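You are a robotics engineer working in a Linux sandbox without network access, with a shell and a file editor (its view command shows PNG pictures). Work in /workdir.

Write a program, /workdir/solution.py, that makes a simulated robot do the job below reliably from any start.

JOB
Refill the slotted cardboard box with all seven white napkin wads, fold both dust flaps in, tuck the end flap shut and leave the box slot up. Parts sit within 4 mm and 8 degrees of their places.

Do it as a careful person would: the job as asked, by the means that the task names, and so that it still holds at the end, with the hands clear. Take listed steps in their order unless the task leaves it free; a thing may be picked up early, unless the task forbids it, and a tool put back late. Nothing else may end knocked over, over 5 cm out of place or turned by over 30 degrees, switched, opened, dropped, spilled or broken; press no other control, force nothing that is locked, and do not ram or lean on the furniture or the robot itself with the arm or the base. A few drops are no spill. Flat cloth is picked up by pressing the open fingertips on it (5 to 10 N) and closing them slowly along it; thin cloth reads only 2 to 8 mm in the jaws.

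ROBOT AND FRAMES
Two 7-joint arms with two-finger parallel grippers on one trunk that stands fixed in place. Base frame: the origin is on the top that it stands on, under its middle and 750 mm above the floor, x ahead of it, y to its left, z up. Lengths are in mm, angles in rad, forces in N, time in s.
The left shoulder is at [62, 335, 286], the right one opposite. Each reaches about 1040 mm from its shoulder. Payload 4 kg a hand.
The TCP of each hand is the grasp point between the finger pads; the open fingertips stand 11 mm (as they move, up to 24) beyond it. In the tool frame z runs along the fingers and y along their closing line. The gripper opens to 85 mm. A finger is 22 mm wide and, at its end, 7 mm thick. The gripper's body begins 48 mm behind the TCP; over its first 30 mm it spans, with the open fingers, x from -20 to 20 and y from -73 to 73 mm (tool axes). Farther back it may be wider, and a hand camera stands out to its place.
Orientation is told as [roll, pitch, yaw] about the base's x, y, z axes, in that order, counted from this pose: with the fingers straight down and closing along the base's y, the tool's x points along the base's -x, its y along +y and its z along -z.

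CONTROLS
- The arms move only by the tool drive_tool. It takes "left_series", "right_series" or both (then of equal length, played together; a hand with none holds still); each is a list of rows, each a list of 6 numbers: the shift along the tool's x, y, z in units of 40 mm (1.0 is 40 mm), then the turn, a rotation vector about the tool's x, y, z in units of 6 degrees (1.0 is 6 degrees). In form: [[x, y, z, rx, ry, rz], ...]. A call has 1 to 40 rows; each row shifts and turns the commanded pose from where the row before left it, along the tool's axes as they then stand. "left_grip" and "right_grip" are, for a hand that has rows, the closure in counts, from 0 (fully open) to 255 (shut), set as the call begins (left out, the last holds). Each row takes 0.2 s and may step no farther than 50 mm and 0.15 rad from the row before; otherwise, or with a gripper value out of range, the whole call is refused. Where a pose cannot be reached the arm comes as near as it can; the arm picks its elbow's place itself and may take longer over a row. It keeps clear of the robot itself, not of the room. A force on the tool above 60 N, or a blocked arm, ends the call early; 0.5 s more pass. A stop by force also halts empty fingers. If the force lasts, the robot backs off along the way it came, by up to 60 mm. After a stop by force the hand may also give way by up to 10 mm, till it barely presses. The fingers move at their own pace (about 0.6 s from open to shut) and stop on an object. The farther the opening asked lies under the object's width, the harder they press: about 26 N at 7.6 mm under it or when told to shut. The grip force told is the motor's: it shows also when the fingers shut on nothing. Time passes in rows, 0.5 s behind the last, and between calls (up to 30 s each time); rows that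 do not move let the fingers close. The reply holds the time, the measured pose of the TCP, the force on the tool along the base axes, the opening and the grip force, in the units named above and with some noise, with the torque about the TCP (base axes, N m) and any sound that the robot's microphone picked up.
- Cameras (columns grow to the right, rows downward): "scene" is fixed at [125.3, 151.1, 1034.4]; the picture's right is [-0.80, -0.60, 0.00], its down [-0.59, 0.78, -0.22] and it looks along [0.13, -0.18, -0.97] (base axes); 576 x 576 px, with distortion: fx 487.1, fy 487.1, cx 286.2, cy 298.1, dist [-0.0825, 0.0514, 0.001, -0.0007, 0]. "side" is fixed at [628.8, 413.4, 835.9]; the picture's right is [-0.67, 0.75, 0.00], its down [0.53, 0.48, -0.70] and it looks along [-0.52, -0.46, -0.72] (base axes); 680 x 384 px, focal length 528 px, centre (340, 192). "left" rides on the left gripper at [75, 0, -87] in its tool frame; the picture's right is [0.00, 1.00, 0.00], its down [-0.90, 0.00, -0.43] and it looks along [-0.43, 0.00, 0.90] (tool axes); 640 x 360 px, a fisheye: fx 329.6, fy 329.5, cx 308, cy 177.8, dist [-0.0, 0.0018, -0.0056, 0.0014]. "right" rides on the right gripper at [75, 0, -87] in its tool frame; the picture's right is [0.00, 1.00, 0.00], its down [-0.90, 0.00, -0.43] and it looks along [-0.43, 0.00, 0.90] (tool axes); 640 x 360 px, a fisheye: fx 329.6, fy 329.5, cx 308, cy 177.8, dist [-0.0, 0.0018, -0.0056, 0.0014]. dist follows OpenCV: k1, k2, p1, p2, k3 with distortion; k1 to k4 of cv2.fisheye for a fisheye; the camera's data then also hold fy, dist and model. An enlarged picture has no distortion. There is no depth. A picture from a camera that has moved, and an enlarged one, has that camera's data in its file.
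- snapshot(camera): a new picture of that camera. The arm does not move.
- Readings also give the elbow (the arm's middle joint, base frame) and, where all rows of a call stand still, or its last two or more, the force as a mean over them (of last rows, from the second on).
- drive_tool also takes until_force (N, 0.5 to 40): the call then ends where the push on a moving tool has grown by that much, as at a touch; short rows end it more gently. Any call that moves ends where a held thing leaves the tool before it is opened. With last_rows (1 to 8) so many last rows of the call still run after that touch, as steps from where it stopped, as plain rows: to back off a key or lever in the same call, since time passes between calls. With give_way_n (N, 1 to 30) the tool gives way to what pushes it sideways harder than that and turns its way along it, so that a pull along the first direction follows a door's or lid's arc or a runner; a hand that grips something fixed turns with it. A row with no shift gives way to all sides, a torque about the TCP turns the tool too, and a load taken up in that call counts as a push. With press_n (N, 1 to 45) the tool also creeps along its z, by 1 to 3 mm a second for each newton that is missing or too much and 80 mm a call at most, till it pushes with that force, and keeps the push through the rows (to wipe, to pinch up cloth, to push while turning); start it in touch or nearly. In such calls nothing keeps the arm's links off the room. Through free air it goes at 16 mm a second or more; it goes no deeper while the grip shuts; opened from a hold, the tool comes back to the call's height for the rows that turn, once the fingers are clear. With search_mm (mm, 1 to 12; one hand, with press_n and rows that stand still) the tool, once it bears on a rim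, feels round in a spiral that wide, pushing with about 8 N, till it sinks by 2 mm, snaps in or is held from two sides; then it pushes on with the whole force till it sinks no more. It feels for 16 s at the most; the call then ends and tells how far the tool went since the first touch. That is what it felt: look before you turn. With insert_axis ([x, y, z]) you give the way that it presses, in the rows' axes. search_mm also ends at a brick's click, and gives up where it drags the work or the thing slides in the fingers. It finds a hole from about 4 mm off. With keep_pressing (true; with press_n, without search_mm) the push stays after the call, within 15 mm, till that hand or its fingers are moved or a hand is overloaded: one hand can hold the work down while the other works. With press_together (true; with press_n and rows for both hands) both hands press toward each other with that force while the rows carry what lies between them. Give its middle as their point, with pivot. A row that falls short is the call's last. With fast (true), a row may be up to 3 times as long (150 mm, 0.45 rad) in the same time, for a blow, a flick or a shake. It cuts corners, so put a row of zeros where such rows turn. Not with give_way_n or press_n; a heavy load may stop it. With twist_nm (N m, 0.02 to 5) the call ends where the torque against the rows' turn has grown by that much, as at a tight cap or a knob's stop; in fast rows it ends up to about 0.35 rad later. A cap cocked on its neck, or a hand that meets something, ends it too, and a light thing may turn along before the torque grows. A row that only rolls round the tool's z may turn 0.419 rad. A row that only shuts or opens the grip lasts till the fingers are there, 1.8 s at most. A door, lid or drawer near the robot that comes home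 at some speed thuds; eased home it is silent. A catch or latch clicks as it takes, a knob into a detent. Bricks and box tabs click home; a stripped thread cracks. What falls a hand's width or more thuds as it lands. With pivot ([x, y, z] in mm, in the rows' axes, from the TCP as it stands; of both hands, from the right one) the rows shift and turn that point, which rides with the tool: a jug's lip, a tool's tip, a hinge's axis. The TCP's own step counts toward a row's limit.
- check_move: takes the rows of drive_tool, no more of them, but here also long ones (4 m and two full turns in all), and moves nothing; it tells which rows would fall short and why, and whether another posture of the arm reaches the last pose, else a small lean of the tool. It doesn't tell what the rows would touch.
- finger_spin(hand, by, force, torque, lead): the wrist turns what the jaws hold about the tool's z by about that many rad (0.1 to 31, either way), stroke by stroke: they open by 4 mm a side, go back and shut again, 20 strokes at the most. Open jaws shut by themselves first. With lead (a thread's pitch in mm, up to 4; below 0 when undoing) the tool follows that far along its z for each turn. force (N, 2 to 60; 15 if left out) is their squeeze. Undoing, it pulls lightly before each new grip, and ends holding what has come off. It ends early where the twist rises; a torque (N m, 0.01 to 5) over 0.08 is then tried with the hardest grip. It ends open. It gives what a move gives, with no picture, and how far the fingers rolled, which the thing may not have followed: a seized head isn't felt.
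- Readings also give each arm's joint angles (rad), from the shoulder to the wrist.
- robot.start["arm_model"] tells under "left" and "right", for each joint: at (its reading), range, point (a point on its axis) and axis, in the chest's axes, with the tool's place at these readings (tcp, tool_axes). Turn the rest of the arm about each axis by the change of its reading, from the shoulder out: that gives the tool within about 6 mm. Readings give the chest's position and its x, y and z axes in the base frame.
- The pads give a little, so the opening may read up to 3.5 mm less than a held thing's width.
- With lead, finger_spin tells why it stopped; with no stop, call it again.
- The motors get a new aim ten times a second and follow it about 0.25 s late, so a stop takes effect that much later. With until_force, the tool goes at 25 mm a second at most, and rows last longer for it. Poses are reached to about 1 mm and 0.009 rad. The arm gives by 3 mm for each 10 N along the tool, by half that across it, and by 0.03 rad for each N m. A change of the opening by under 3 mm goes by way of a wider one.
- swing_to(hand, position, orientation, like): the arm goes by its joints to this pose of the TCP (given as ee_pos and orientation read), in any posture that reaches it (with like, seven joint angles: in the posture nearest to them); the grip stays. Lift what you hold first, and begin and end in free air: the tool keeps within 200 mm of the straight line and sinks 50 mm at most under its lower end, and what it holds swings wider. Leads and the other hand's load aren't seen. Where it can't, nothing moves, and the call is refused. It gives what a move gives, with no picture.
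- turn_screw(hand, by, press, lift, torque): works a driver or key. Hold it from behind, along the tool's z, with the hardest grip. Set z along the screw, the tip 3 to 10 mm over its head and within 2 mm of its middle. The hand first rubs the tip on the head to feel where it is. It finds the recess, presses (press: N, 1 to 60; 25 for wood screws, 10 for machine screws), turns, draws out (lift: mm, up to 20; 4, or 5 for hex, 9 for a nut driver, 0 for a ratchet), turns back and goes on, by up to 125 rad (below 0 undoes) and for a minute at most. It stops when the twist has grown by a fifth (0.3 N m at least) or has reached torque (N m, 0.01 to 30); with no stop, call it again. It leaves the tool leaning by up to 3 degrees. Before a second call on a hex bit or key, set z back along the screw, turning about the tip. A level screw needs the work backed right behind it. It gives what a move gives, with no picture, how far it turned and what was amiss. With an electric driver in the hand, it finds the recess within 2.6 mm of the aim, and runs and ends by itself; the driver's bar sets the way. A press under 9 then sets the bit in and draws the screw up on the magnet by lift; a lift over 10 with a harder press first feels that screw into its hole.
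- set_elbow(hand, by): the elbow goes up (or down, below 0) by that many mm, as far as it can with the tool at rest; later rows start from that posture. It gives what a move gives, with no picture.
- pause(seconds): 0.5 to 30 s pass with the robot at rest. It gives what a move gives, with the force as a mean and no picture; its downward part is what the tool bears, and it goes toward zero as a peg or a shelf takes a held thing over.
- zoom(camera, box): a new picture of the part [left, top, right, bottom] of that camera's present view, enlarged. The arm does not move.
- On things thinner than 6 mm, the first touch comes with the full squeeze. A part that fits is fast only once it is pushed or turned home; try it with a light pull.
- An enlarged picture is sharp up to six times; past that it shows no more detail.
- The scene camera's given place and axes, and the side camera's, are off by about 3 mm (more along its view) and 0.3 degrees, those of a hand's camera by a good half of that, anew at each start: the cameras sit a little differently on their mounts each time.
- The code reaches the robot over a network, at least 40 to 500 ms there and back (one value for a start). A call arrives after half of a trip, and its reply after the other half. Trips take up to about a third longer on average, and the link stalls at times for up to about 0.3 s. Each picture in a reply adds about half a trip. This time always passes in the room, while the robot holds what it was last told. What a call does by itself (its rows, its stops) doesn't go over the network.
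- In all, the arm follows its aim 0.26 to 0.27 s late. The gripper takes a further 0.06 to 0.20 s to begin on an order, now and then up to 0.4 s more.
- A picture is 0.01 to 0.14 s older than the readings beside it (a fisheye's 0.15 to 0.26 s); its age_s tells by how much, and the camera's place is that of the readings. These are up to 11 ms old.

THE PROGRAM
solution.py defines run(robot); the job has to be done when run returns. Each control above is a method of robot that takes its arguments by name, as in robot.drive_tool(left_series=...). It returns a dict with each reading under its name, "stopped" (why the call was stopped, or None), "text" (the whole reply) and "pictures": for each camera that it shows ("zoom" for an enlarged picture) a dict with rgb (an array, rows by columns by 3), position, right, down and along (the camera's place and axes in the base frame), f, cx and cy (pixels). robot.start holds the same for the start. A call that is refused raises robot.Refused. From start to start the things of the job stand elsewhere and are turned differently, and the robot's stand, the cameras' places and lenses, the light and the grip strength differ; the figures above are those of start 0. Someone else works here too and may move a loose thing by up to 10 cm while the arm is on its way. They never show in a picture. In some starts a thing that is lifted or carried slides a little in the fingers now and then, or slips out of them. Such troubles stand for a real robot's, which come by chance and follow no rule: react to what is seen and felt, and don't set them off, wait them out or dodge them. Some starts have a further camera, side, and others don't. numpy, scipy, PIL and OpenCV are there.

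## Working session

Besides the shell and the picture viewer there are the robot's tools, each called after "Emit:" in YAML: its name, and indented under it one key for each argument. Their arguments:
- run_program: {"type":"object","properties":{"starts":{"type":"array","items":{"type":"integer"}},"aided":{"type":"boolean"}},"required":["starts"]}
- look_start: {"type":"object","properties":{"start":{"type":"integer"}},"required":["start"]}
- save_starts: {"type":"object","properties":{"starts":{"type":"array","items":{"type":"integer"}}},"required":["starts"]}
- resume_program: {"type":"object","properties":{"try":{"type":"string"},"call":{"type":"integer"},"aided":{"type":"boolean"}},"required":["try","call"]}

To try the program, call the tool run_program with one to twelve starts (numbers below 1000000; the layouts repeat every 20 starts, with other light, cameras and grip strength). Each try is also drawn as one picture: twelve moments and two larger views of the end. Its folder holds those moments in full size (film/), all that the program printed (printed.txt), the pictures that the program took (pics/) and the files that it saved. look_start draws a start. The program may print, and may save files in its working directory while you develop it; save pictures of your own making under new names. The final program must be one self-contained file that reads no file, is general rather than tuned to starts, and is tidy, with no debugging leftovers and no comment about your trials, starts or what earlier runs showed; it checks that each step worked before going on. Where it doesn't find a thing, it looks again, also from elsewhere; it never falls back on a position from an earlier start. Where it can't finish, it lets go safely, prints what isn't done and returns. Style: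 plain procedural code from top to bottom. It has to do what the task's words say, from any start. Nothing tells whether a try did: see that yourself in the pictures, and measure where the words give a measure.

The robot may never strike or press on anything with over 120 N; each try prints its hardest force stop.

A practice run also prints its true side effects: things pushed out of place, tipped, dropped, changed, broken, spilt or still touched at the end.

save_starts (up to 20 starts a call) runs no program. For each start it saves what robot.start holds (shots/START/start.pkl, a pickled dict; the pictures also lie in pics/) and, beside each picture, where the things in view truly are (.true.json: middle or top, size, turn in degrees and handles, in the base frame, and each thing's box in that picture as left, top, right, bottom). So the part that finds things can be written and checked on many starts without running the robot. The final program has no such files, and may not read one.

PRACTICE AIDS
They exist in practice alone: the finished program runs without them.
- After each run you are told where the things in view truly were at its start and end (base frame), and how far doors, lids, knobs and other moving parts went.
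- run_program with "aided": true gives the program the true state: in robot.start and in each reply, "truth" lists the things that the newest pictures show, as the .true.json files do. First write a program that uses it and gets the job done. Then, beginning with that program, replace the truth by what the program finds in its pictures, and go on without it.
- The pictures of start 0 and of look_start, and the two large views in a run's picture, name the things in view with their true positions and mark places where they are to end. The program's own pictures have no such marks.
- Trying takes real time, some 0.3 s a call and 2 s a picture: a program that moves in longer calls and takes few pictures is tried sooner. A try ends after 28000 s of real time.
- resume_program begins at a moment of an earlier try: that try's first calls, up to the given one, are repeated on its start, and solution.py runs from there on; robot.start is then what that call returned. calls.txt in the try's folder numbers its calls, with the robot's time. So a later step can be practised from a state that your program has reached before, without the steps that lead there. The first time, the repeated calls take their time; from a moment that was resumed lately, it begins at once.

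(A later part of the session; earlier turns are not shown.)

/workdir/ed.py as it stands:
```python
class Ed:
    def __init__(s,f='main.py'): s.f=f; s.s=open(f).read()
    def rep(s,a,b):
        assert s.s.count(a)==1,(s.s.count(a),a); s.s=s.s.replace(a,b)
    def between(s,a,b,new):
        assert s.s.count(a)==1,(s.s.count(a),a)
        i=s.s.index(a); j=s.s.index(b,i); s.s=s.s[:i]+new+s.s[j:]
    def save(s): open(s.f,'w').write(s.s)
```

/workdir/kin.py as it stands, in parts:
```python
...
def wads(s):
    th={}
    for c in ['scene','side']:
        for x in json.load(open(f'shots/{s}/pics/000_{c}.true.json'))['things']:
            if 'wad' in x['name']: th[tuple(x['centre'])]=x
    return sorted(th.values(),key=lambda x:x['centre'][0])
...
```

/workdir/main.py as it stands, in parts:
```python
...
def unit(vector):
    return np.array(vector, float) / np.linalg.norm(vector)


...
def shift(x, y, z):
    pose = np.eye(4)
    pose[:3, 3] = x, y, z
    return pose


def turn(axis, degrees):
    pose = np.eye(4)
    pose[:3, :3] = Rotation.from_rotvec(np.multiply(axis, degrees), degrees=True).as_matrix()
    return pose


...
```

```bash
cd /workdir && sed -n 760,1100p main.py; cat mk.sh lg.sh
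```

```text
            room = min(clearance(hand @ shift(0, 0, -distance), points) for distance in (0, 25, 52))
            if room > -3:
                ways.append((min(room, 8) - abs(lean) / 12 - back / 6 - angle / 30, hand, grip))
    return [way[1:] for way in sorted(ways, key=lambda way: -way[0])]


def plan_pinch(robot, fallen, wads):
    """The first of the fallen wads that the right hand can get at: with the hand's pose, grip and posture above it."""
    for wad in fallen:
        for hand, grip in ways_to_pinch(wad, obstacles(wad, wads)):
            before, up = hand @ shift(0, 0, -52), shift(0, 0, max(130, 230 - hand[2, 3]))
            joints = posture_for(robot, [hand, before, up @ hand, up @ before])
            if joints is not None:
                return wad, hand, grip, joints
    return None


def ways_to_push(wad):
    """Directions and distances that bring a lying wad to the table's edge, or first out of the rack's line."""
    rack, to_edge = TABLE['rack'], TABLE['edge'] - 17 - wad[0, 3]
    aside, behind, _ = apply(inverse(rack), wad[:3, 3])
    ahead = -rack[:3, 1] if abs(aside) < 220 and to_edge > 70 else X
    ways = [(ahead, to_edge / ahead[0])] if abs(aside) > 120 or behind < -150 else []
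    ways += [(side * rack[:3, 0], 185 - side * aside) for side in (1, -1) if side * aside > -30]
    return [(way, distance) for way, distance in ways if distance > 4]


def pushing(wad, way, distance):
    """The right hand's poses that push a wad so far that way, by one of its sides, in a curve that squares it."""
    inward, half = max(((sign * wad[:3, k], half) for sign in (1, -1) for k, half in ((0, 74), (1, 53))),
                       key=lambda side: side[0] @ way + 0.3 * (side[1] < 60))
    path = [frame((*wad[:2, 3], 0), Z, inward)]
    x, _, z = apply(inverse(path[0]), wad[:3, 3] - half * inward)
    behind = frame((x - 11, 0, fingertips(60) + (z - 2 if z > 14 else 2.5)), -Z, X if inward[1] < 0.7 else -X)
    while (path[-1] - path[0])[:3, 3] @ way < distance - 2:
        askew = np.degrees(np.cross(path[-1][:3, 0], way)[2])
        path.append(path[-1] @ shift(4, 0, 0) @ turn(Z, np.clip(askew, -2, 2)))
    return [pose @ behind for pose in [path[0] @ shift(-8, 0, 0)] + path]


def push_wad(robot, fallen):
    """Push on, with the open fingertips, a wad that cannot be pinched where it lies."""
    for wad, poses in ((wad, pushing(wad, *way)) for wad in fallen for way in ways_to_push(wad)):
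        start, points = poses[0], obstacles(wad, fallen)
        if untried(start) and clearance(start, points[points[:, 2] > 0]) > 0:
            TABLE['tried in vain'].append(start)
            if move(robot, 'right', [shift(0, 0, 200) @ start, shift(0, 0, 25) @ start], gap=60, step=25):
                move(robot, 'right', poses, step=6, until_force=4)
            hand = shift(*(poses[-2] - poses[-1])[:3, 3]) @ tool('right')
            move(robot, 'right', [hand, frame((*hand[:2, 3], 270), hand[:3, 2], hand[:3, 0])], step=25)
            return


def in_the_way(wad):
    """Whether a standing wad sticks out of the rack on the side where the hand comes from."""
    return 'rack' in TABLE and apply(inverse(TABLE['rack']), wad[:3, 3])[0] > 40


def take_wad(robot, wads):
    """Take the next wad and give the hand's pose on it.

    Wads that have fallen on the rack come first, then those that stand, then those on the table.
    """
    TABLE['tried in vain'] = []
    for attempt in range(9):
        take_posture(robot, READY_JOINTS)
        wads[:], fallen = (wads, []) if wads else survey(robot, attempt)
        every = fallen + wads
        wads[:] = sorted((wad for wad in wads if untried(wad @ WAD_GRIP)), key=in_the_way, reverse=True)
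        first = [wad for wad in fallen if wad[2, 3] > 30] if wads else every
        if (first or any(map(in_the_way, wads))) and 'in hand' in BOX:
            carry_box(robot, [shift(20, 120, 80) @ BOX_HELD])
        plan = plan_pinch(robot, first, every)
        if plan:
            wad, hand, grip, joints = plan
            wads.clear()
            take_posture(robot, joints)
            if pinch(robot, wad, hand, 42):
                take_posture(robot, READY_JOINTS)
                return grip
        elif wads:
            wad = find_wad(robot, wads)
            if wad is not None and pinch(robot, wad, wad @ WAD_GRIP, 24):
                return WAD_GRIP
            wads.clear()
        elif 'rack' in TABLE:
            push_wad(robot, fallen)
    raise Trouble('no further wad could be taken')


# ---------------------------------------------------------------- filling

def clear_right_hand(robot):
    """Take the right hand away from the box or the rack, to where it is ready for either."""
    hand = tool('right')
    if hand[1, 3] > -50 and NOW['right_joint angles'][5] < 0:
        back = max(0, 185 - apply(inverse(BOX_HELD), hand[:3, 3])[0]) * BOX_HELD[:3, 0]
        move(robot, 'right', [shift(*back) @ hand, frame(MIDWAY, hand[:3, 2], hand[:3, 0]), READY], step=20)
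    else:
        move(robot, 'right', [shift(0, 0, max(0, 250 - hand[2, 3])) @ hand], step=20)
    take_posture(robot, READY_JOINTS)


def put_wad_back(robot, grip=WAD_GRIP):
    """If the right hand still has a wad, stand that in the rack, in the wide space between two slots."""
    if holds_wad() and 'slot' in TABLE:
        outermost = apply(inverse(TABLE['rack']), TABLE['slot'][:3, 3])[1] < -2.5 * RACK_PITCH
        seat = TABLE['slot'] @ shift(0, 0, RACK_PITCH * (-0.5 if outermost else 0.5)) @ grip
        if move(robot, 'right', [shift(0, 0, 180) @ seat, shift(0, 0, 120) @ seat], step=25):
            move(robot, 'right', [seat], step=5, until_force=3)
            set_fingers(robot, 'right', 18)
            hand = tool('right') @ shift(0, 0, -52)
            must_move(robot, 'right', [hand, shift(0, 0, 130) @ hand], step=20)


def entering(distance):
    """A wad's pose in the box's frame with its leading edge this far before the mouth."""
    return shift(0, 0, 70) @ turn(Y, -10) @ shift(74 + distance, 0, 0)


def check_grip(robot, box, grip):
    """Hold the wad over the box's top, where the left camera sees it; give the hand's pose on the wad.

    A wad that is not seen there has swung round in the fingers, so the hand turns till it shows.
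    """
    swings = [grip @ turn(Y, angle) for angle in (25, 50)]
    for _ in range(8):
        must_move(robot, 'right', [box @ WAD_SHOWN @ grip], rest=2)
        guess = tool('right') @ inverse(grip)
        wad = measure_held_wad(look(robot, 'left'), guess)
        if wad is not None:
            grip = inverse(wad) @ tool('right')
            if near(wad, guess, 8, 3):
                return grip
        elif swings:
            grip = swings.pop(0)
        else:
            break
    raise Trouble('the wad in the hand was not seen')


def put_wad_in(robot, grip):
    """Bring the wad's leading half into the mouth and let it slide down."""
    box = hold_box_up(robot)
    between = box @ entering(120) @ grip
    between[:3, 3] = MIDWAY
    must_move(robot, 'right', [between, box @ shift(150, 0, 15) @ WAD_SHOWN @ grip], rest=0)
    for _ in range(3):
        must_move(robot, 'right', [box @ shift(90, 0, 5) @ WAD_SHOWN @ grip], rest=0)
        grip = check_grip(robot, box, grip)
        must_move(robot, 'right', [box @ shift(100, 0, 0) @ WAD_SHOWN @ grip, box @ entering(20) @ grip], step=30)
        if move(robot, 'right', [box @ entering(-62) @ grip], step=5, until_force=4) or not holds_wad():
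            set_fingers(robot, 'right', 20)
            must_move(robot, 'right', [box @ entering(18) @ grip, box @ entering(98) @ grip, shift(0, 60, 0) @ between, READY])
            return
        must_move(robot, 'right', [box @ entering(45) @ grip], step=10)
        box = held_box(robot)
        if box is None:
            break
    raise Trouble('a wad caught on the mouth')


def wad_arrived(robot, before, released):
    """Whether one more wad lies in the box than before; tips the box further if it has not slid home."""
    for _ in range(3):
        box = hold_box_up(robot)
        count = count_wads(look(robot, 'left'), box)
        if count is None and before < 2:
            return released     # the lowest wads may lie where the slot does not show their print
        if count is not None and count < before + 2.5:
            return count > before + (0.25 if released else 0.75)
        carry_box(robot, [box @ BOX_GRIP @ turn(X, 15) @ inverse(BOX_GRIP), box])
    raise Trouble('a wad did not slide home')


def fill_box(robot):
    hold_box_up(robot)
    wads, inside = [], 0
    for _ in range(WAD_COUNT + 4):
        grip, released = take_wad(robot, wads), True
        try:
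            put_wad_in(robot, grip)
        except Trouble:
            released = False
            clear_right_hand(robot)
            put_wad_back(robot, grip)
            wads.clear()
        inside += wad_arrived(robot, inside, released)
        if inside == WAD_COUNT:
            return
    raise Trouble(f'only {inside} wads went in')


# ---------------------------------------------------------------- shutting

def fingertips(gap):
    """How far the fingertips stand beyond the tool's centre point at this opening."""
    return np.sqrt(57.5 ** 2 - (gap / 2 - 6) ** 2) - 33.4


def tips(box, x, y, z, gap=0):
    """The right hand's pose, pointing straight down, with its fingertips at this place of the held box."""
    return box @ shift(x, y, z) @ turn(Y, -40) @ frame((fingertips(gap), 0, 0), -X, Z)


def look_at_mouth(robot, box):
    must_move(robot, 'right', [tips(box, 110, 0, 130)], step=20, rest=2)
    return look(robot, 'right')


def fold_dust_flaps(robot):
    """Sweep each dust flap in with the shut fingers, then press both flat with the open ones."""
    take_posture(robot, READY_JOINTS)
    for _ in range(3):
        box = hold_box_up(robot)
        must_move(robot, 'right', [tips(box, 110, 0, 130)], gap=0)
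        for side in (1, -1):
            must_move(robot, 'right', [tips(box, 60, 95 * side, 110), tips(box, 22, 95 * side, 55)], step=15)
            must_move(robot, 'right', [tips(box, x, y * side, 55) for x, y in ((22, 62), (16, 45), (7, 38))], step=4)
            must_move(robot, 'right', [tips(box, 25, 30 * side, 70), tips(box, 60, 0, 110)], step=10)
        must_move(robot, 'right', [tips(box, 45, 0, 95, 80)], gap=80, rest=3)
        must_move(robot, 'right', [tips(box, 15, 0, 58, 80)], step=6, rest=0)
        must_move(robot, 'right', [tips(box, 8, 0, 58, 80)], step=2, rest=4)
        must_move(robot, 'right', [tips(box, 15, 0, 66, 80)], step=2, rest=0)
        must_move(robot, 'right', [tips(box, 45, 0, 120, 80)], step=10, rest=0)
        # A dust flap that is not folded in props the end flap wide open.
        if end_flap_angle(look_at_mouth(robot, box), box) < 54:
            return
    raise Trouble('the dust flaps did not stay folded')


def push_tab_in(robot, box):
    """Swing the end flap up with one fingertip on its tab, which bends the tab in under the top; push it home."""
    def finger(point, back=0):
        return box @ shift(*point) @ turn(Y, -22) @ frame((fingertips(20) + back, 0, -10), -X, Y)

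    way = [apply(shift(0, 0, 2) @ turn(Y, flap) @ shift(0, 0, FLAP_LENGTH - deep) @ turn(Y, tab), (-out, 0, 0))
           for flap, tab, out, deep in TUCKING]
    raised = way[-1] + 9 * Z
    must_move(robot, 'right', [finger(way[0], 40)], gap=20, rest=2)
    must_move(robot, 'right', [finger(way[0], 6)], step=6, rest=2)
    must_move(robot, 'right', [finger(point) for point in way], step=2, rest=2)
    must_move(robot, 'right', [finger(raised)], step=2)
    must_move(robot, 'right', [finger(raised - 9 * X)], step=2, rest=3)
    must_move(robot, 'right', [finger(raised, 30), finger(raised, 80)], step=10, rest=0)


def pull_end_flap_open(robot, box):
    """Drag a tab that has run up on the box's top off it, and bend the end flap back."""
    must_move(robot, 'right', [tips(box, 15, 0, 110)], gap=0)
    must_move(robot, 'right', [tips(box, -2, 0, 90), tips(box, 20, 0, 88)], step=3)


def tuck_end_flap(robot):
    for _ in range(3):
        box = hold_box_up(robot)
        push_tab_in(robot, box)
        if seam_width(look_at_mouth(robot, box), box) < 9.5:
            return
        pull_end_flap_open(robot, box)
    raise Trouble('the end flap did not tuck in')


# ---------------------------------------------------------------- the job

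def let_go(robot):
    for step in (clear_right_hand, put_wad_back, release_box):
        try:
            step(robot)
        except (Trouble, robot.Refused) as trouble:
            print(f'While letting go: {trouble}.')


def run(robot):
    NOW.update(robot.start)
    to_do = ['filling the box', 'folding the dust flaps', 'tucking the end flap', 'leaving the box slot up']
    try:
        fill_box(robot)
        del to_do[0]
        fold_dust_flaps(robot)
        del to_do[0]
        tuck_end_flap(robot)
        del to_do[0]
        clear_right_hand(robot)
        put_box_back(robot)
        print('The box is filled, shut and lies slot up.')
    except (Trouble, robot.Refused) as trouble:
        print(f'Stopped: {trouble}. Not done: {", ".join(to_do)}.')
        let_go(robot)
#!/bin/bash
cat main.py spy.py "$@" > solution.py
#!/bin/bash
r=$1; shift
for d in $(ls -d runs/${r}_start* | sort -V); do echo == $d; cut -c1-${W:-170} $d/log.txt | grep -v -e calibrate -e grip_box -e 'standing 7 fallen \[\] true \[\]' -e 'heard: thud$' -e 'put_wad_back gap 2' -e 'put_wad_back gap 0' -e 'release_box l.*as much'; done
```

```bash
cd /workdir && cp main.py main_v5.py && cat > /tmp/e1.py <<'EOF'
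import sys; sys.path.insert(0,'/workdir')
from ed import Ed
e=Ed()
e.rep("if max(count) > 15 and all(", "if max(count) > 17 and all(")
e.rep("""    ways += [(side * rack[:3, 0], 185 - side * aside) for side in (1, -1) if side * aside > -30]
""", """    ways += [(side * rack[:3, 0], 185 - side * aside) for side in (1, -1) if side * aside > -30]
    ways += [(-X, 90)] if to_edge < 70 and abs(aside) > 160 else []
""")
e.rep("""            wads.append(camera @ shift(*place[:, 0] + 4 * unit(place[:, 0])) @ turn(np.degrees(spin[:, 0]), 1))
    return [wad for wad in wads if np.isfinite(wad).all()]
""", """            if 50 < np.linalg.norm(place) < 1000 and np.isfinite(spin).all():
                wads.append(camera @ shift(*place[:, 0] + 4 * unit(place[:, 0])) @ turn(np.degrees(spin[:, 0]), 1))
    return wads
""")
e.rep("-430 < y < 0", "-480 < y < 0")
e.save()
EOF
python /tmp/e1.py; cat x4.py; cat spy.py
```

```text
_pwi = put_wad_in; _n = [0]; DROPS = {}
def put_wad_in(robot, grip):
    k = _n[0]; _n[0] += 1
    if not np.allclose(grip, WAD_GRIP): log('GRIP', k, grip[:2, 3], '%.0f' % np.degrees(np.arctan2(-grip[0, 2], -grip[1, 2])))
    if k in DROPS:
        f = DROPS[k]; box = hold_box_up(robot)
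        between = box @ entering(120) @ grip; between[:3, 3] = 290, -120, 380
        way = [shift(0, 0, -60) @ tool('right'), tool('right'), between, box @ shift(150, 0, 15) @ WAD_SHOWN @ grip]
        i = int(f); D = inverse(way[i]) @ way[i + 1]; r = Rotation.from_matrix(D[:3, :3]).as_rotvec(degrees=True)
        must_move(robot, 'right', way[1:i + 1] + [way[i] @ shift(*(f - i) * D[:3, 3]) @ turn(r, f - i)], step=20)
        set_fingers(robot, 'right', 20)
        log('DROPPED', k, '%.2f' % f)
        raise Trouble('dropped')
    _pwi(robot, grip)
def _loose(): return [(*np.round(t['centre']).astype(int).tolist(), round(t['yaw']), round(t['tilt'])) for t in _things('wad') if (abs(t['centre'][2] - 61) > 3 or abs(t['tilt'] - 90) > 6) and (t['centre'][1] < 190 or t['centre'][2] < 50)]
_wrap('survey', lambda r, *a: 'standing %d fallen %s true %s' % (len(r[0]), [w[:3, 3].round().tolist() for w in r[1]], _loose()))
_wrap('pinch', lambda r, robot, w, g, gap: None if r and gap < 30 else '%s at %s dir %s gap %s' % (r, g[:3, 3].round(), g[:3, 2], opening('right')))
_wrap('push_wad', lambda r, *a: 'done')
def experiment(robot):
    rng = np.random.default_rng(int(abs(robot.start['right_ee_pos'][0] * 10 + robot.start['left_ft_force'][0] * 1000)) + SEED)
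    for k in rng.choice(8, 2, replace=False): DROPS[k] = rng.uniform(0.5, 2.7)
    _run(robot)
SEED = 0

# ======================= development harness =======================
import pickle, sys, builtins, traceback
np.set_printoptions(precision=1, suppress=True, linewidth=250)
def log(*a):
    with open('log.txt', 'a') as f: builtins.print('%3.0f' % NOW.get('time_s', 0), *a, file=f)
def print(*a): builtins.print(*a); log('PRINT', *a)
TR = {}; CNT = [0]
def _who():
    names = [f.name for f in traceback.extract_stack() if f.name in globals() and not f.name.startswith('_') and f.name not in ('move', 'must_move', 'look', 'run', 'look_around', 'swing', 'carry_box')]
    return names[-1] if names else 'run'
class _Spy:
    def __init__(s, r): s.r = r; s.start = r.start; s.Refused = r.Refused; TR['T'] = r.start.get('truth')
    def __getattr__(s, name):
        def call(**kw):
            CNT[0] += 1
            try: r = getattr(s.r, name)(**kw)
            except s.r.Refused as e:
                CNT[0] -= 1; log('REFUSED', name, str(e)[:150]); raise
            if r.get('truth'): TR['T'] = r['truth']
            if name in ('snapshot', 'zoom'):
                d = {k: v for k, v in r.items() if k != 'text'}; d['S'] = {k: v for k, v in NOW.items() if k.startswith(('left_', 'right_', 'time'))}
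                d['BOX'] = dict(BOX) if _who() == 'held_box' else {k: v for k, v in BOX.items() if k != 'marks'}; d['MOUNT'] = dict(MOUNT)
                pickle.dump(d, open('d%03d_%s_%s.pkl' % (CNT[0], _who(), kw['camera']), 'wb'))
            else:
                h = kw.get('hand') or ('left' if 'left_series' in kw else 'right')
                x = ' | '.join(l[:110] for l in r['text'].split('\n') if not l.startswith(('left_', 'right_', 'chest', 'time_s', 'truth', 'stopped')) and 'joints allow' not in l and not l.startswith(('hardest', 'stops so far')))
                F = np.array(r[h + '_ft_force'])
                if x and not (x == 'heard: thud' and _who() in ('fold_dust_flaps', 'push_tab_in')) or r['stopped'] or np.linalg.norm(F) > 7 or TR.get('all'):
                    log('#%d' % CNT[0], _who(), h[0], np.array(r[h + '_ee_pos']).round(), 'F', F, 'gap', r[h + '_finger_gap'], np.array(r[h + '_joint angles']) if TR.get('all') or x and 'heard' not in x else '', (r['stopped'] or '')[:110], x)
            return r
        return call
def _things(word): return [t for t in TR.get('T') or [] if word in t['name']]
def _flaps(): return ' '.join('%s %.0f' % (t['name'][:2], t['now']) for t in sorted(TR.get('T') or [], key=lambda t: t['name']) if 'now' in t)
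def _boxerr(b):
    t, h = _things('slotted'), _things('end flap')
    return '' if not t else 'c %s hinge %s' % (apply(inverse(b), t[0]['centre']) - [-89, 0, 41], apply(inverse(b), h[0]['pivot']) - [0, 0, 2] if h else '')
def _waderr(w):
    ts = _things('wad')
    if not ts: return ''
    t = min(ts, key=lambda t: np.linalg.norm(t['centre'] - w[:3, 3]))
    return 'err %s yaw %.1f' % (apply(inverse(w), t['centre']), (t['yaw'] - np.degrees(np.arctan2(w[1, 0], w[0, 0])) + 90) % 180 - 90)
def _wv(w):
    ts = _things('wad')
    return apply(inverse(w), min(ts, key=lambda t: np.linalg.norm(t['centre'] - w[:3, 3]))['centre']) if ts else np.zeros(3)
def _wrap(name, tell):
    if name not in globals(): return
    f = globals()[name]
    def g(*a, **k):
        r = f(*a, **k); s = tell(r, *a)
        if s is not None: log('#%d' % CNT[0], name, s)
        return r
    globals()[name] = g
def _fo(r, *a): TR['c'] = r[1] * 10
_wrap('fit_outline', _fo)
_wrap('measure_box', lambda r, *a: None if r is not None and min(TR['c'][:2]) > 2 and np.sort(TR['c'][:4])[1:].mean() > 3.5 and near(r, a[1], 15, 5) else '%s %s' % ('None' if r is None else _boxerr(r), TR['c']))
_wrap('measure_wad', lambda r, *a: None if r is not None and near(r, a[1], 25, 5) and min(TR['c'][:5]) > 1.5 and np.abs(_wv(r)).max() < 4 else '%s %s' % ('None' if r is None else '%s %s' % (r[:2, 3].round(), _waderr(r)), TR['c']))
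def _tb(r, pic, box, marks):
    if r is None: return 'None'
    D = inverse(box) @ r; rot = Rotation.from_matrix(D[:3, :3]).as_rotvec(degrees=True)
    if np.linalg.norm(D[:3, 3]) > 1.5:
        TR['first'] = 1
        return 'moved %s %s %s gap %s %s %s' % (D[:3, 3], rot, _boxerr(r), opening('left'), NOW['left_grasp_force'], _flaps())
_wrap('track_box', _tb)
_wrap('measure_held_wad', lambda r, *a: None if r is not None and near(r, a[1], 8, 3) and np.abs(_wv(r)).max() < 5 else '%s %s' % ('None' if r is None else 'off %s %.1f %s' % ((inverse(a[1]) @ r)[:2, 3], np.degrees((inverse(a[1]) @ r)[1, 0]), _waderr(r)), ''.join('%d' % np.clip(2 * x, 0, 9) for x in TR['c'])))
_wrap('calibrate_camera', lambda r, *a: str(MOUNT['left']))
_wrap('grip_box', lambda r, *a: _boxerr(r))
_wrap('count_wads', lambda r, *a: TR.setdefault('n', []).append('-' if r is None else '%.1f' % r))
_wrap('put_wad_back', lambda r, *a: 'gap %s' % opening('right'))
_wrap('seam_width', lambda r, *a: '%s %s' % (r, _flaps()))
_wrap('end_flap_angle', lambda r, *a: '%s %s' % (r, _flaps()))
_lg = let_go
def let_go(robot):
    log('FAILED', [f.name for f in traceback.extract_tb(sys.exc_info()[2]) if f.name != 'g'][1:])
    for c in ('left', 'right', 'scene'): robot.snapshot(camera=c)
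    _lg(robot)
_run = run
def run(robot):
    try: (globals().get('experiment') or _run)(_Spy(robot))
    except Exception:
        log('FAILED', [f.name for f in traceback.extract_tb(sys.exc_info()[2])][1:], repr(sys.exc_info()[1])); r = _Spy(robot); r.pause(seconds=2)
        for c in ('left', 'right', 'scene'): r.snapshot(camera=c)
    log('END', _flaps(), *TR.get('n', []))
```

```bash
cd /workdir && ./mk.sh && python -c "import ast;ast.parse(open('solution.py').read())"
```

```text
(no output)
```

Emit:
run_program:
  starts: [32,33,34,35,36,37,38,39]
  aided: true

```text
start 32: the program ran to its end; ended at 479 s after 202 calls; force stops 0; side effects: none; picture: runs/037_start32/film.png
truly, at the start (base frame, mm): slotted cardboard box middle [230.0, 30.0, 41.0], turned 88.0 degrees; white napkin wad middle [444.0, -230.0, 61.0], turned 108.0 degrees; white napkin wad middle [404.0, -243.0, 61.0], turned 108.0 degrees; white napkin wad middle [364.0, -256.0, 61.0], turned 108.0 degrees; white napkin wad middle [324.0, -269.0, 61.0], turned 108.0 degrees; white napkin wad middle [284.0, -282.0, 61.0], turned 108.0 degrees; white napkin wad middle [244.0, -295.0, 61.0], turned 108.0 degrees; white napkin wad middle [204.0, -307.0, 61.0], turned 108.0 degrees; wooden peg rack middle [324.0, -269.0, 28.0], turned 108.0 degrees; front dust flap middle [294.0, -78.0, 39.0], turned to 111.0 degrees (shut 0.0, open 120.0); tuck tab middle [224.0, -128.0, 46.0], turned to 45.0 degrees (shut 0.0, open 80.0); box end flap middle [226.0, -94.0, 20.0], turned to 61.4 degrees (shut 0.0, open 90.0)
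truly, at the end (base frame, mm): slotted cardboard box middle [230.0, 31.0, 41.0], turned 88.0 degrees; white napkin wad middle [234.0, 44.0, 6.0], turned -92.0 degrees; white napkin wad middle [222.0, 44.0, 15.0], turned -92.0 degrees; white napkin wad middle [226.0, 44.0, 23.0], turned -92.0 degrees; white napkin wad middle [237.0, 44.0, 31.0], turned -92.0 degrees; white napkin wad middle [240.0, 44.0, 40.0], turned -92.0 degrees; white napkin wad middle [237.0, 44.0, 48.0], turned -92.0 degrees; white napkin wad middle [237.0, 44.0, 57.0], turned -92.0 degrees; tuck tab middle [228.0, -51.0, 79.0], turned to 3.1 degrees (shut 0.0, open 80.0); box end flap middle [227.0, -59.0, 42.0], turned to -0.0 degrees (shut 0.0, open 90.0); front dust flap middle [271.0, -59.0, 39.0], turned to 1.5 degrees (shut 0.0, open 120.0); rear dust flap middle [184.0, -56.0, 39.0], turned to 1.5 degrees (shut 0.0, open 120.0); wooden peg rack middle [339.0, -264.0, 28.0], turned 109.0 degrees; artificial rose bunch middle [-106.0, 145.0, 129.0], turned 90.0 degrees; flower pot middle [-128.0, 122.0, 40.0], turned 102.0 degrees
truly, parts that move: front dust flap turns from 0 (shut) to 120 (open) degrees: 111 at the start, 1.5 to 111 on the way, 1.5 at the end; tuck tab turns from 0 (shut) to 80 (open) degrees: 45 at the start, -27.1 to 45 on the way, 3.1 at the end; box end flap turns from 0 (shut) to 90 (open) degrees: 61.4 at the start, -0 to 75 on the way, -0 at the end; rear dust flap turns from 0 (shut) to 120 (open) degrees: 111.1 at the start, 1.5 to 111.1 on the way, 1.5 at the end
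The box is filled, shut and lies slot up.

start 33: the program ran to its end; ended at 402 s after 196 calls; force stops 0; side effects: none; picture: runs/037_start33/film.png
truly, at the start (base frame, mm): slotted cardboard box middle [180.0, 80.0, 41.0], turned 88.0 degrees; white napkin wad middle [390.0, -168.0, 61.0], turned 88.0 degrees; white napkin wad middle [348.0, -167.0, 61.0], turned 88.0 degrees; white napkin wad middle [306.0, -166.0, 61.0], turned 88.0 degrees; white napkin wad middle [264.0, -164.0, 61.0], turned 88.0 degrees; white napkin wad middle [222.0, -163.0, 61.0], turned 88.0 degrees; white napkin wad middle [181.0, -161.0, 61.0], turned 88.0 degrees; white napkin wad middle [139.0, -160.0, 61.0], turned 88.0 degrees; wooden peg rack middle [264.0, -164.0, 28.0], turned 88.0 degrees; front dust flap middle [243.0, -28.0, 39.0], turned to 111.0 degrees (shut 0.0, open 120.0); tuck tab middle [174.0, -78.0, 46.0], turned to 45.0 degrees (shut 0.0, open 80.0)
truly, at the end (base frame, mm): slotted cardboard box middle [180.0, 82.0, 41.0], turned 88.0 degrees; white napkin wad middle [179.0, 95.0, 6.0], turned -92.0 degrees; white napkin wad middle [175.0, 95.0, 15.0], turned -92.0 degrees; white napkin wad middle [189.0, 95.0, 23.0], turned -92.0 degrees; white napkin wad middle [186.0, 95.0, 31.0], turned -92.0 degrees; white napkin wad middle [182.0, 95.0, 40.0], turned -92.0 degrees; white napkin wad middle [189.0, 94.0, 48.0], turned -92.0 degrees; white napkin wad middle [187.0, 95.0, 57.0], turned -92.0 degrees; tuck tab middle [178.0, 0.0, 79.0], turned to 3.1 degrees (shut 0.0, open 80.0); box end flap middle [177.0, -9.0, 42.0], turned to -0.0 degrees (shut 0.0, open 90.0); front dust flap middle [221.0, -8.0, 39.0], turned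 to 1.5 degrees (shut 0.0, open 120.0); rear dust flap middle [134.0, -5.0, 39.0], turned to 1.5 degrees (shut 0.0, open 120.0); wooden peg rack middle [256.0, -164.0, 28.0], turned 88.0 degrees; artificial rose bunch middle [-157.0, 195.0, 129.0], turned 90.0 degrees; flower pot middle [-178.0, 172.0, 40.0], turned 102.0 degrees
truly, parts that move: front dust flap turns from 0 (shut) to 120 (open) degrees: 111 at the start, -0.1 to 111 on the way, 1.5 at the end; tuck tab turns from 0 (shut) to 80 (open) degrees: 45 at the start, -23.2 to 45 on the way, 3.1 at the end; rear dust flap turns from 0 (shut) to 120 (open) degrees: 111.1 at the start, -1.6 to 111.1 on the way, 1.5 at the end; box end flap turns from 0 (shut) to 90 (open) degrees: 61.4 at the start, -0 to 75 on the way, -0 at the end
The box is filled, shut and lies slot up.

start 34: the program ran to its end; ended at 461 s after 205 calls; force stops 0; side effects: none; picture: runs/037_start34/film.png
truly, at the start (base frame, mm): slotted cardboard box middle [230.0, 30.0, 41.0], turned 88.0 degrees; white napkin wad middle [439.0, -238.0, 61.0], turned 101.0 degrees; white napkin wad middle [398.0, -246.0, 61.0], turned 101.0 degrees; white napkin wad middle [357.0, -254.0, 61.0], turned 101.0 degrees; white napkin wad middle [315.0, -261.0, 61.0], turned 101.0 degrees; white napkin wad middle [274.0, -269.0, 61.0], turned 101.0 degrees; white napkin wad middle [233.0, -277.0, 61.0], turned 101.0 degrees; white napkin wad middle [192.0, -284.0, 61.0], turned 101.0 degrees; front dust flap middle [294.0, -78.0, 39.0], turned to 111.0 degrees (shut 0.0, open 120.0); tuck tab middle [224.0, -128.0, 46.0], turned to 45.0 degrees (shut 0.0, open 80.0); box end flap middle [226.0, -94.0, 20.0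], turned to 61.4 degrees (shut 0.0, open 90.0); wooden peg rack middle [315.0, -261.0, 28.0], turned 101.0 degrees
truly, at the end (base frame, mm): slotted cardboard box middle [231.0, 31.0, 41.0], turned 88.0 degrees; white napkin wad middle [240.0, 43.0, 6.0], turned -92.0 degrees; white napkin wad middle [225.0, 44.0, 15.0], turned -92.0 degrees; white napkin wad middle [223.0, 44.0, 23.0], turned -92.0 degrees; white napkin wad middle [235.0, 43.0, 31.0], turned -92.0 degrees; white napkin wad middle [236.0, 43.0, 40.0], turned -92.0 degrees; white napkin wad middle [236.0, 43.0, 48.0], turned -92.0 degrees; white napkin wad middle [235.0, 43.0, 57.0], turned -92.0 degrees; tuck tab middle [228.0, -52.0, 79.0], turned to 3.1 degrees (shut 0.0, open 80.0); box end flap middle [228.0, -60.0, 42.0], turned to -0.0 degrees (shut 0.0, open 90.0); front dust flap middle [272.0, -59.0, 39.0], turned to 1.5 degrees (shut 0.0, open 120.0); rear dust flap middle [184.0, -56.0, 39.0], turned to 1.5 degrees (shut 0.0, open 120.0); wooden peg rack middle [316.0, -261.0, 28.0], turned 102.0 degrees; artificial rose bunch middle [-106.0, 145.0, 129.0], turned 90.0 degrees; flower pot middle [-128.0, 122.0, 40.0], turned 102.0 degrees
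truly, parts that move: front dust flap turns from 0 (shut) to 120 (open) degrees: 111 at the start, 0.5 to 111 on the way, 1.5 at the end; tuck tab turns from 0 (shut) to 80 (open) degrees: 45 at the start, -22.3 to 45 on the way, 3.1 at the end; box end flap turns from 0 (shut) to 90 (open) degrees: 61.4 at the start, -0 to 75.1 on the way, -0 at the end; rear dust flap turns from 0 (shut) to 120 (open) degrees: 111.1 at the start, 0.4 to 111.1 on the way, 1.5 at the end
The box is filled, shut and lies slot up.

start 35: the program ran to its end; ended at 540 s after 318 calls; force stops 0; side effects: none; picture: runs/037_start35/film.png
truly, at the start (base frame, mm): slotted cardboard box middle [180.0, 80.0, 41.0], turned 88.0 degrees; white napkin wad middle [400.0, -298.0, 61.0], turned 70.0 degrees; white napkin wad middle [361.0, -283.0, 61.0], turned 70.0 degrees; white napkin wad middle [322.0, -269.0, 61.0], turned 70.0 degrees; white napkin wad middle [282.0, -254.0, 61.0], turned 70.0 degrees; white napkin wad middle [243.0, -240.0, 61.0], turned 70.0 degrees; white napkin wad middle [203.0, -225.0, 61.0], turned 70.0 degrees; white napkin wad middle [164.0, -211.0, 61.0], turned 70.0 degrees; front dust flap middle [243.0, -28.0, 39.0], turned to 111.0 degrees (shut 0.0, open 120.0); wooden peg rack middle [282.0, -254.0, 28.0], turned 70.0 degrees; tuck tab middle [174.0, -78.0, 46.0], turned to 45.0 degrees (shut 0.0, open 80.0)
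truly, at the end (base frame, mm): slotted cardboard box middle [181.0, 82.0, 41.0], turned 87.0 degrees; white napkin wad middle [177.0, 96.0, 6.0], turned -93.0 degrees; white napkin wad middle [174.0, 96.0, 15.0], turned -93.0 degrees; white napkin wad middle [190.0, 95.0, 23.0], turned -93.0 degrees; white napkin wad middle [187.0, 95.0, 32.0], turned -93.0 degrees; white napkin wad middle [190.0, 95.0, 40.0], turned -93.0 degrees; white napkin wad middle [190.0, 95.0, 48.0], turned -93.0 degrees; white napkin wad middle [320.0, -116.0, 9.0], turned 96.0 degrees; rear dust flap middle [111.0, -20.0, 39.0], turned to 104.0 degrees (shut 0.0, open 120.0); front dust flap middle [242.0, -27.0, 39.0], turned to 104.0 degrees (shut 0.0, open 120.0); box end flap middle [176.0, -44.0, 16.0], turned to 67.9 degrees (shut 0.0, open 90.0); tuck tab middle [174.0, -81.0, 38.0], turned to 44.9 degrees (shut 0.0, open 80.0); wooden peg rack middle [298.0, -260.0, 28.0], turned 71.0 degrees; artificial rose bunch middle [-157.0, 195.0, 129.0], turned 90.0 degrees; flower pot middle [-178.0, 172.0, 40.0], turned 102.0 degrees
truly, parts that move: front dust flap turns from 0 (shut) to 120 (open) degrees: 111 at the start, 104 to 111 on the way, 104 at the end; tuck tab turns from 0 (shut) to 80 (open) degrees: 45 at the start, 44.9 to 45 on the way, 44.9 at the end; rear dust flap turns from 0 (shut) to 120 (open) degrees: 111.1 at the start, 104 to 111.1 on the way, 104 at the end; box end flap turns from 0 (shut) to 90 (open) degrees: 61.4 at the start, 61.4 to 67.9 on the way, 67.9 at the end
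Stopped: no further wad could be taken. Not done: filling the box, folding the dust flaps, tucking the end flap, leaving the box slot up.

start 36: the program ran to its end; ended at 78 s after 55 calls; force stops 0; side effects: none; picture: runs/037_start36/film.png
truly, at the start (base frame, mm): slotted cardboard box middle [180.0, 80.0, 41.0], turned 88.0 degrees; white napkin wad middle [406.0, -270.0, 61.0], turned 75.0 degrees; white napkin wad middle [366.0, -259.0, 61.0], turned 75.0 degrees; white napkin wad middle [325.0, -248.0, 61.0], turned 75.0 degrees; white napkin wad middle [285.0, -237.0, 61.0], turned 75.0 degrees; white napkin wad middle [244.0, -226.0, 61.0], turned 75.0 degrees; white napkin wad middle [204.0, -215.0, 61.0], turned 75.0 degrees; white napkin wad middle [163.0, -204.0, 61.0], turned 75.0 degrees; front dust flap middle [243.0, -28.0, 39.0], turned to 111.0 degrees (shut 0.0, open 120.0); wooden peg rack middle [285.0, -237.0, 28.0], turned 75.0 degrees; tuck tab middle [174.0, -78.0, 46.0], turned to 45.0 degrees (shut 0.0, open 80.0)
truly, at the end (base frame, mm): slotted cardboard box middle [184.0, 82.0, 41.0], turned 87.0 degrees; white napkin wad middle [406.0, -270.0, 61.0], turned 75.0 degrees; white napkin wad middle [366.0, -259.0, 61.0], turned 75.0 degrees; white napkin wad middle [325.0, -248.0, 61.0], turned 75.0 degrees; white napkin wad middle [285.0, -237.0, 61.0], turned 75.0 degrees; white napkin wad middle [244.0, -226.0, 61.0], turned 75.0 degrees; white napkin wad middle [204.0, -215.0, 61.0], turned 75.0 degrees; white napkin wad middle [163.0, -204.0, 61.0], turned 75.0 degrees; rear dust flap middle [114.0, -21.0, 39.0], turned to 103.7 degrees (shut 0.0, open 120.0); front dust flap middle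 [244.0, -27.0, 39.0], turned to 103.7 degrees (shut 0.0, open 120.0); box end flap middle [178.0, -44.0, 16.0], turned to 68.2 degrees (shut 0.0, open 90.0); tuck tab middle [176.0, -81.0, 37.0], turned to 45.1 degrees (shut 0.0, open 80.0); wooden peg rack middle [285.0, -237.0, 28.0], turned 75.0 degrees; artificial rose bunch middle [-157.0, 195.0, 129.0], turned 90.0 degrees; flower pot middle [-178.0, 172.0, 40.0], turned 102.0 degrees
truly, parts that move: front dust flap turns from 0 (shut) to 120 (open) degrees: 111 at the start, 103.7 to 111 on the way, 103.7 at the end; tuck tab turns from 0 (shut) to 80 (open) degrees: 45 at the start, 45 to 45.1 on the way, 45.1 at the end; rear dust flap turns from 0 (shut) to 120 (open) degrees: 111.1 at the start, 103.7 to 111.1 on the way, 103.7 at the end; box end flap turns from 0 (shut) to 90 (open) degrees: 61.4 at the start, 61.4 to 68.2 on the way, 68.2 at the end
Stopped: the box could not be held up. Not done: filling the box, folding the dust flaps, tucking the end flap, leaving the box slot up.

start 37: the program ran to its end; ended at 392 s after 198 calls; force stops 0; side effects: none; picture: runs/037_start37/film.png
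truly, at the start (base frame, mm): slotted cardboard box middle [180.0, 80.0, 41.0], turned 88.0 degrees; white napkin wad middle [405.0, -258.0, 61.0], turned 74.0 degrees; white napkin wad middle [365.0, -246.0, 61.0], turned 74.0 degrees; white napkin wad middle [324.0, -234.0, 61.0], turned 74.0 degrees; white napkin wad middle [284.0, -222.0, 61.0], turned 74.0 degrees; white napkin wad middle [244.0, -210.0, 61.0], turned 74.0 degrees; white napkin wad middle [203.0, -199.0, 61.0], turned 74.0 degrees; white napkin wad middle [163.0, -187.0, 61.0], turned 74.0 degrees; front dust flap middle [243.0, -28.0, 39.0], turned to 111.0 degrees (shut 0.0, open 120.0)
truly, at the end (base frame, mm): slotted cardboard box middle [179.0, 85.0, 41.0], turned 88.0 degrees; white napkin wad middle [187.0, 98.0, 6.0], turned -92.0 degrees; white napkin wad middle [189.0, 98.0, 15.0], turned -92.0 degrees; white napkin wad middle [187.0, 98.0, 23.0], turned -92.0 degrees; white napkin wad middle [188.0, 98.0, 31.0], turned -92.0 degrees; white napkin wad middle [184.0, 98.0, 40.0], turned -92.0 degrees; white napkin wad middle [185.0, 98.0, 48.0], turned -92.0 degrees; white napkin wad middle [186.0, 98.0, 57.0], turned -92.0 degrees; tuck tab middle [176.0, 3.0, 79.0], turned to 3.1 degrees (shut 0.0, open 80.0); box end flap middle [176.0, -5.0, 42.0], turned to -0.0 degrees (shut 0.0, open 90.0); front dust flap middle [220.0, -5.0, 39.0], turned to 1.5 degrees (shut 0.0, open 120.0); rear dust flap middle [132.0, -2.0, 39.0], turned to 1.5 degrees (shut 0.0, open 120.0); wooden peg rack middle [293.0, -225.0, 28.0], turned 75.0 degrees; artificial rose bunch middle [-156.0, 195.0, 129.0], turned 90.0 degrees; flower pot middle [-178.0, 172.0, 40.0], turned 102.0 degrees
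truly, parts that move: front dust flap turns from 0 (shut) to 120 (open) degrees: 111 at the start, 1.5 to 111 on the way, 1.5 at the end; rear dust flap turns from 0 (shut) to 120 (open) degrees: 111.1 at the start, 1.5 to 111.1 on the way, 1.5 at the end; box end flap turns from 0 (shut) to 90 (open) degrees: 61.4 at the start, -0 to 75.1 on the way, -0 at the end; tuck tab turns from 0 (shut) to 80 (open) degrees: 45 at the start, -24.1 to 45 on the way, 3.1 at the end
The box is filled, shut and lies slot up.

start 38: the program ran to its end; ended at 427 s after 196 calls; force stops 0; side effects: none; picture: runs/037_start38/film.png
truly, at the start (base frame, mm): slotted cardboard box middle [180.0, 80.0, 41.0], turned 88.0 degrees; white napkin wad middle [396.0, -211.0, 61.0], turned 81.0 degrees; white napkin wad middle [354.0, -204.0, 61.0], turned 81.0 degrees; white napkin wad middle [313.0, -198.0, 61.0], turned 81.0 degrees; white napkin wad middle [271.0, -191.0, 61.0], turned 81.0 degrees; white napkin wad middle [230.0, -185.0, 61.0], turned 81.0 degrees; white napkin wad middle [188.0, -179.0, 61.0], turned 81.0 degrees; white napkin wad middle [147.0, -172.0, 61.0], turned 81.0 degrees; wooden peg rack middle [271.0, -191.0, 28.0], turned 81.0 degrees; front dust flap middle [243.0, -28.0, 39.0], turned to 111.0 degrees (shut 0.0, open 120.0); tuck tab middle [174.0, -78.0, 46.0], turned to 45.0 degrees (shut 0.0, open 80.0)
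truly, at the end (base frame, mm): slotted cardboard box middle [179.0, 80.0, 41.0], turned 88.0 degrees; white napkin wad middle [171.0, 93.0, 6.0], turned -92.0 degrees; white napkin wad middle [172.0, 93.0, 15.0], turned -92.0 degrees; white napkin wad middle [188.0, 93.0, 23.0], turned -92.0 degrees; white napkin wad middle [176.0, 93.0, 31.0], turned -92.0 degrees; white napkin wad middle [188.0, 93.0, 40.0], turned -92.0 degrees; white napkin wad middle [187.0, 93.0, 48.0], turned -92.0 degrees; white napkin wad middle [187.0, 93.0, 57.0], turned -92.0 degrees; tuck tab middle [176.0, -2.0, 79.0], turned to 3.1 degrees (shut 0.0, open 80.0); box end flap middle [176.0, -10.0, 42.0], turned to -0.0 degrees (shut 0.0, open 90.0); front dust flap middle [219.0, -10.0, 39.0], turned to 1.5 degrees (shut 0.0, open 120.0); rear dust flap middle [132.0, -6.0, 39.0], turned to 1.5 degrees (shut 0.0, open 120.0); wooden peg rack middle [281.0, -193.0, 28.0], turned 83.0 degrees; artificial rose bunch middle [-157.0, 195.0, 129.0], turned 90.0 degrees; flower pot middle [-178.0, 172.0, 40.0], turned 102.0 degrees
truly, parts that move: front dust flap turns from 0 (shut) to 120 (open) degrees: 111 at the start, 1.5 to 111 on the way, 1.5 at the end; tuck tab turns from 0 (shut) to 80 (open) degrees: 45 at the start, -25.2 to 45 on the way, 3.1 at the end; rear dust flap turns from 0 (shut) to 120 (open) degrees: 111.1 at the start, 1.5 to 111.1 on the way, 1.5 at the end; box end flap turns from 0 (shut) to 90 (open) degrees: 61.4 at the start, -0 to 75 on the way, -0 at the end
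The box is filled, shut and lies slot up.

start 39: the program ran to its end; ended at 404 s after 196 calls; force stops 0; side effects: none; picture: runs/037_start39/film.png
truly, at the start (base frame, mm): slotted cardboard box middle [230.0, 30.0, 41.0], turned 88.0 degrees; white napkin wad middle [434.0, -319.0, 61.0], turned 70.0 degrees; white napkin wad middle [395.0, -304.0, 61.0], turned 70.0 degrees; white napkin wad middle [356.0, -290.0, 61.0], turned 70.0 degrees; white napkin wad middle [316.0, -276.0, 61.0], turned 70.0 degrees; white napkin wad middle [277.0, -261.0, 61.0], turned 70.0 degrees; white napkin wad middle [237.0, -247.0, 61.0], turned 70.0 degrees; white napkin wad middle [198.0, -232.0, 61.0], turned 70.0 degrees; wooden peg rack middle [316.0, -276.0, 28.0], turned 70.0 degrees; front dust flap middle [293.0, -78.0, 39.0], turned to 111.0 degrees (shut 0.0, open 120.0); tuck tab middle [224.0, -129.0, 46.0], turned to 45.0 degrees (shut 0.0, open 80.0); box end flap middle [225.0, -94.0, 20.0], turned to 61.4 degrees (shut 0.0, open 90.0)
truly, at the end (base frame, mm): slotted cardboard box middle [230.0, 30.0, 41.0], turned 88.0 degrees; white napkin wad middle [240.0, 43.0, 6.0], turned -92.0 degrees; white napkin wad middle [234.0, 43.0, 15.0], turned -92.0 degrees; white napkin wad middle [233.0, 43.0, 23.0], turned -92.0 degrees; white napkin wad middle [235.0, 43.0, 31.0], turned -92.0 degrees; white napkin wad middle [236.0, 43.0, 40.0], turned -92.0 degrees; white napkin wad middle [238.0, 43.0, 48.0], turned -92.0 degrees; white napkin wad middle [238.0, 43.0, 57.0], turned -92.0 degrees; tuck tab middle [228.0, -52.0, 79.0], turned to 3.1 degrees (shut 0.0, open 80.0); box end flap middle [228.0, -61.0, 42.0], turned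 to -0.0 degrees (shut 0.0, open 90.0); front dust flap middle [271.0, -60.0, 39.0], turned to 1.5 degrees (shut 0.0, open 120.0); rear dust flap middle [184.0, -57.0, 39.0], turned to 1.5 degrees (shut 0.0, open 120.0); wooden peg rack middle [313.0, -274.0, 28.0], turned 70.0 degrees; artificial rose bunch middle [-106.0, 145.0, 129.0], turned 90.0 degrees; flower pot middle [-128.0, 122.0, 40.0], turned 102.0 degrees
truly, parts that move: front dust flap turns from 0 (shut) to 120 (open) degrees: 111 at the start, 0.5 to 111 on the way, 1.5 at the end; tuck tab turns from 0 (shut) to 80 (open) degrees: 45 at the start, -27.4 to 45 on the way, 3.1 at the end; box end flap turns from 0 (shut) to 90 (open) degrees: 61.4 at the start, -0 to 75 on the way, -0 at the end; rear dust flap turns from 0 (shut) to 120 (open) degrees: 111.1 at the start, -2.1 to 111.1 on the way, 1.5 at the end
The box is filled, shut and lies slot up.
```

```bash
cd /workdir; ./lg.sh 037
```

```text
== runs/037_start32
425 #184 end_flap_angle 46.0 bo 45 fr 17 re 17 tu 45
452 #193 seam_width 7.5 bo -0 fr 2 re 2 tu 3
478 PRINT The box is filled, shut and lies slot up.
478 END bo -0 fr 2 re 2 tu 3 1.0 2.0 3.0 4.0 5.0 6.0 7.0
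== runs/037_start33
354 #178 end_flap_angle 47.0 bo 45 fr 17 re 17 tu 45
378 #187 seam_width 6.5 bo -0 fr 2 re 2 tu 3
402 PRINT The box is filled, shut and lies slot up.
402 END bo -0 fr 2 re 2 tu 3 1.1 2.1 3.2 4.1 5.1 6.1 7.1
== runs/037_start34
 72 #40 measure_wad None [ 0.2  0.2 -0.1  0.1  5.7  0.3]
408 #187 end_flap_angle 48.0 bo 45 fr 17 re 17 tu 45
434 #196 seam_width 7.0 bo -0 fr 2 re 2 tu 3
460 PRINT The box is filled, shut and lies slot up.
460 END bo -0 fr 2 re 2 tu 3 1.0 2.0 3.0 4.0 5.0 6.0 7.0
== runs/037_start35
297 #153 put_wad_in r [ 257. -135.  327.] F [ 0.1 -0.8  0.2] gap 0.0  stopped in row 13 (right hand): the held thing left the tool; the commanded pose is now the measured
335 #176 push_wad r [ 249. -123.   27.] F [ 0.1 -0.4  1.8] gap 60.0  stopped in row 6 (right hand): the force on the tool changed by as much as was asked; the commanded p
523 PRINT Stopped: no further wad could be taken. Not done: filling the box, folding the dust flaps, tucking the end flap, leaving the box slot up.
523 FAILED ['fill_box', 'take_wad']
540 END bo 68 fr 104 re 104 tu 45 0.8 1.9 2.9 3.9 4.9 5.9 5.9
== runs/037_start36
 21 #17 hold_box_up l [289. 239. 120.] F [ 0.1 -0.2  0.6] gap 0.0  stopped in row 11 (left hand): the held thing left the tool; the commanded pose is now the measured one
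 38 #29 hold_box_up l [308. 243. 122.] F [-0.1  0.2 -0.3] gap 48.2 [-2.8 -0.2 -3.   2.3 -0.   0.6  3.1]  left hand out of reach, approached as far as the arm can: row 7 (
 40 #31 hold_box_up l [309. 244. 122.] F [-0.8  0.8 -0.9] gap 48.2 [-2.8 -0.2 -3.   2.3  0.   0.6  3.1]  left hand out of reach, approached as far as the arm can: row 1 (
 41 #33 hold_box_up l [310. 246. 122.] F [-0.3  0.4 -0.2] gap 48.2 [-2.8 -0.2 -3.   2.3  0.   0.6  3.1]  left hand out of reach, approached as far as the arm can: row 1 (
 42 #35 hold_box_up l [310. 246. 122.] F [-0.6  0.7  0.3] gap 48.2 [-2.8 -0.2 -3.   2.3  0.1  0.6  3.1]  left hand out of reach, approached as far as the arm can: row 1 (
 44 #37 hold_box_up l [311. 247. 121.] F [ 0.4  0.6 -0.3] gap 48.2 [-2.8 -0.2 -3.   2.3  0.1  0.6  3.1]  left hand out of reach, approached as far as the arm can: row 1 (
 45 #39 hold_box_up l [312. 248. 121.] F [ 0.4  0.2 -0.1] gap 48.2 [-2.7 -0.2 -3.   2.3  0.1  0.6  3.1]  left hand out of reach, approached as far as the arm can: row 1 (
 46 #41 hold_box_up l [330. 255. 130.] F [-0.9 -0.1 -1.4] gap 48.2 [-2.8 -0.2 -3.   2.3  0.1  0.6  3.1]  left hand out of reach, approached as far as the arm can: row 3 (
 48 PRINT Stopped: the box could not be held up. Not done: filling the box, folding the dust flaps, tucking the end flap, leaving the box slot up.
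 48 FAILED ['fill_box', 'hold_box_up']
 66 #50 put_wad_back gap 85.2
 78 END bo 68 fr 104 re 104 tu 45
== runs/037_start37
345 #180 end_flap_angle 47.0 bo 46 fr 17 re 17 tu 45
369 #189 seam_width 7.0 bo -0 fr 2 re 2 tu 3
392 PRINT The box is filled, shut and lies slot up.
392 END bo -0 fr 2 re 2 tu 3 1.0 2.0 3.0 4.0 5.0 6.0 7.0
== runs/037_start38
376 #178 end_flap_angle 45.0 bo 44 fr 16 re 16 tu 45
402 #187 seam_width 7.0 bo -0 fr 2 re 2 tu 3
426 PRINT The box is filled, shut and lies slot up.
426 END bo -0 fr 2 re 2 tu 3 1.0 1.9 3.0 4.0 5.0 6.0 7.0
== runs/037_start39
 60 #37 measure_wad None [ 0.1  0.2 -0.1 -0.   5.7  0.7]
356 #178 end_flap_angle 45.0 bo 45 fr 17 re 17 tu 45
380 #187 seam_width 7.0 bo -0 fr 2 re 2 tu 3
404 PRINT The box is filled, shut and lies slot up.
404 END bo -0 fr 2 re 2 tu 3 0.8 1.9 2.9 3.9 5.0 6.0 7.0
```

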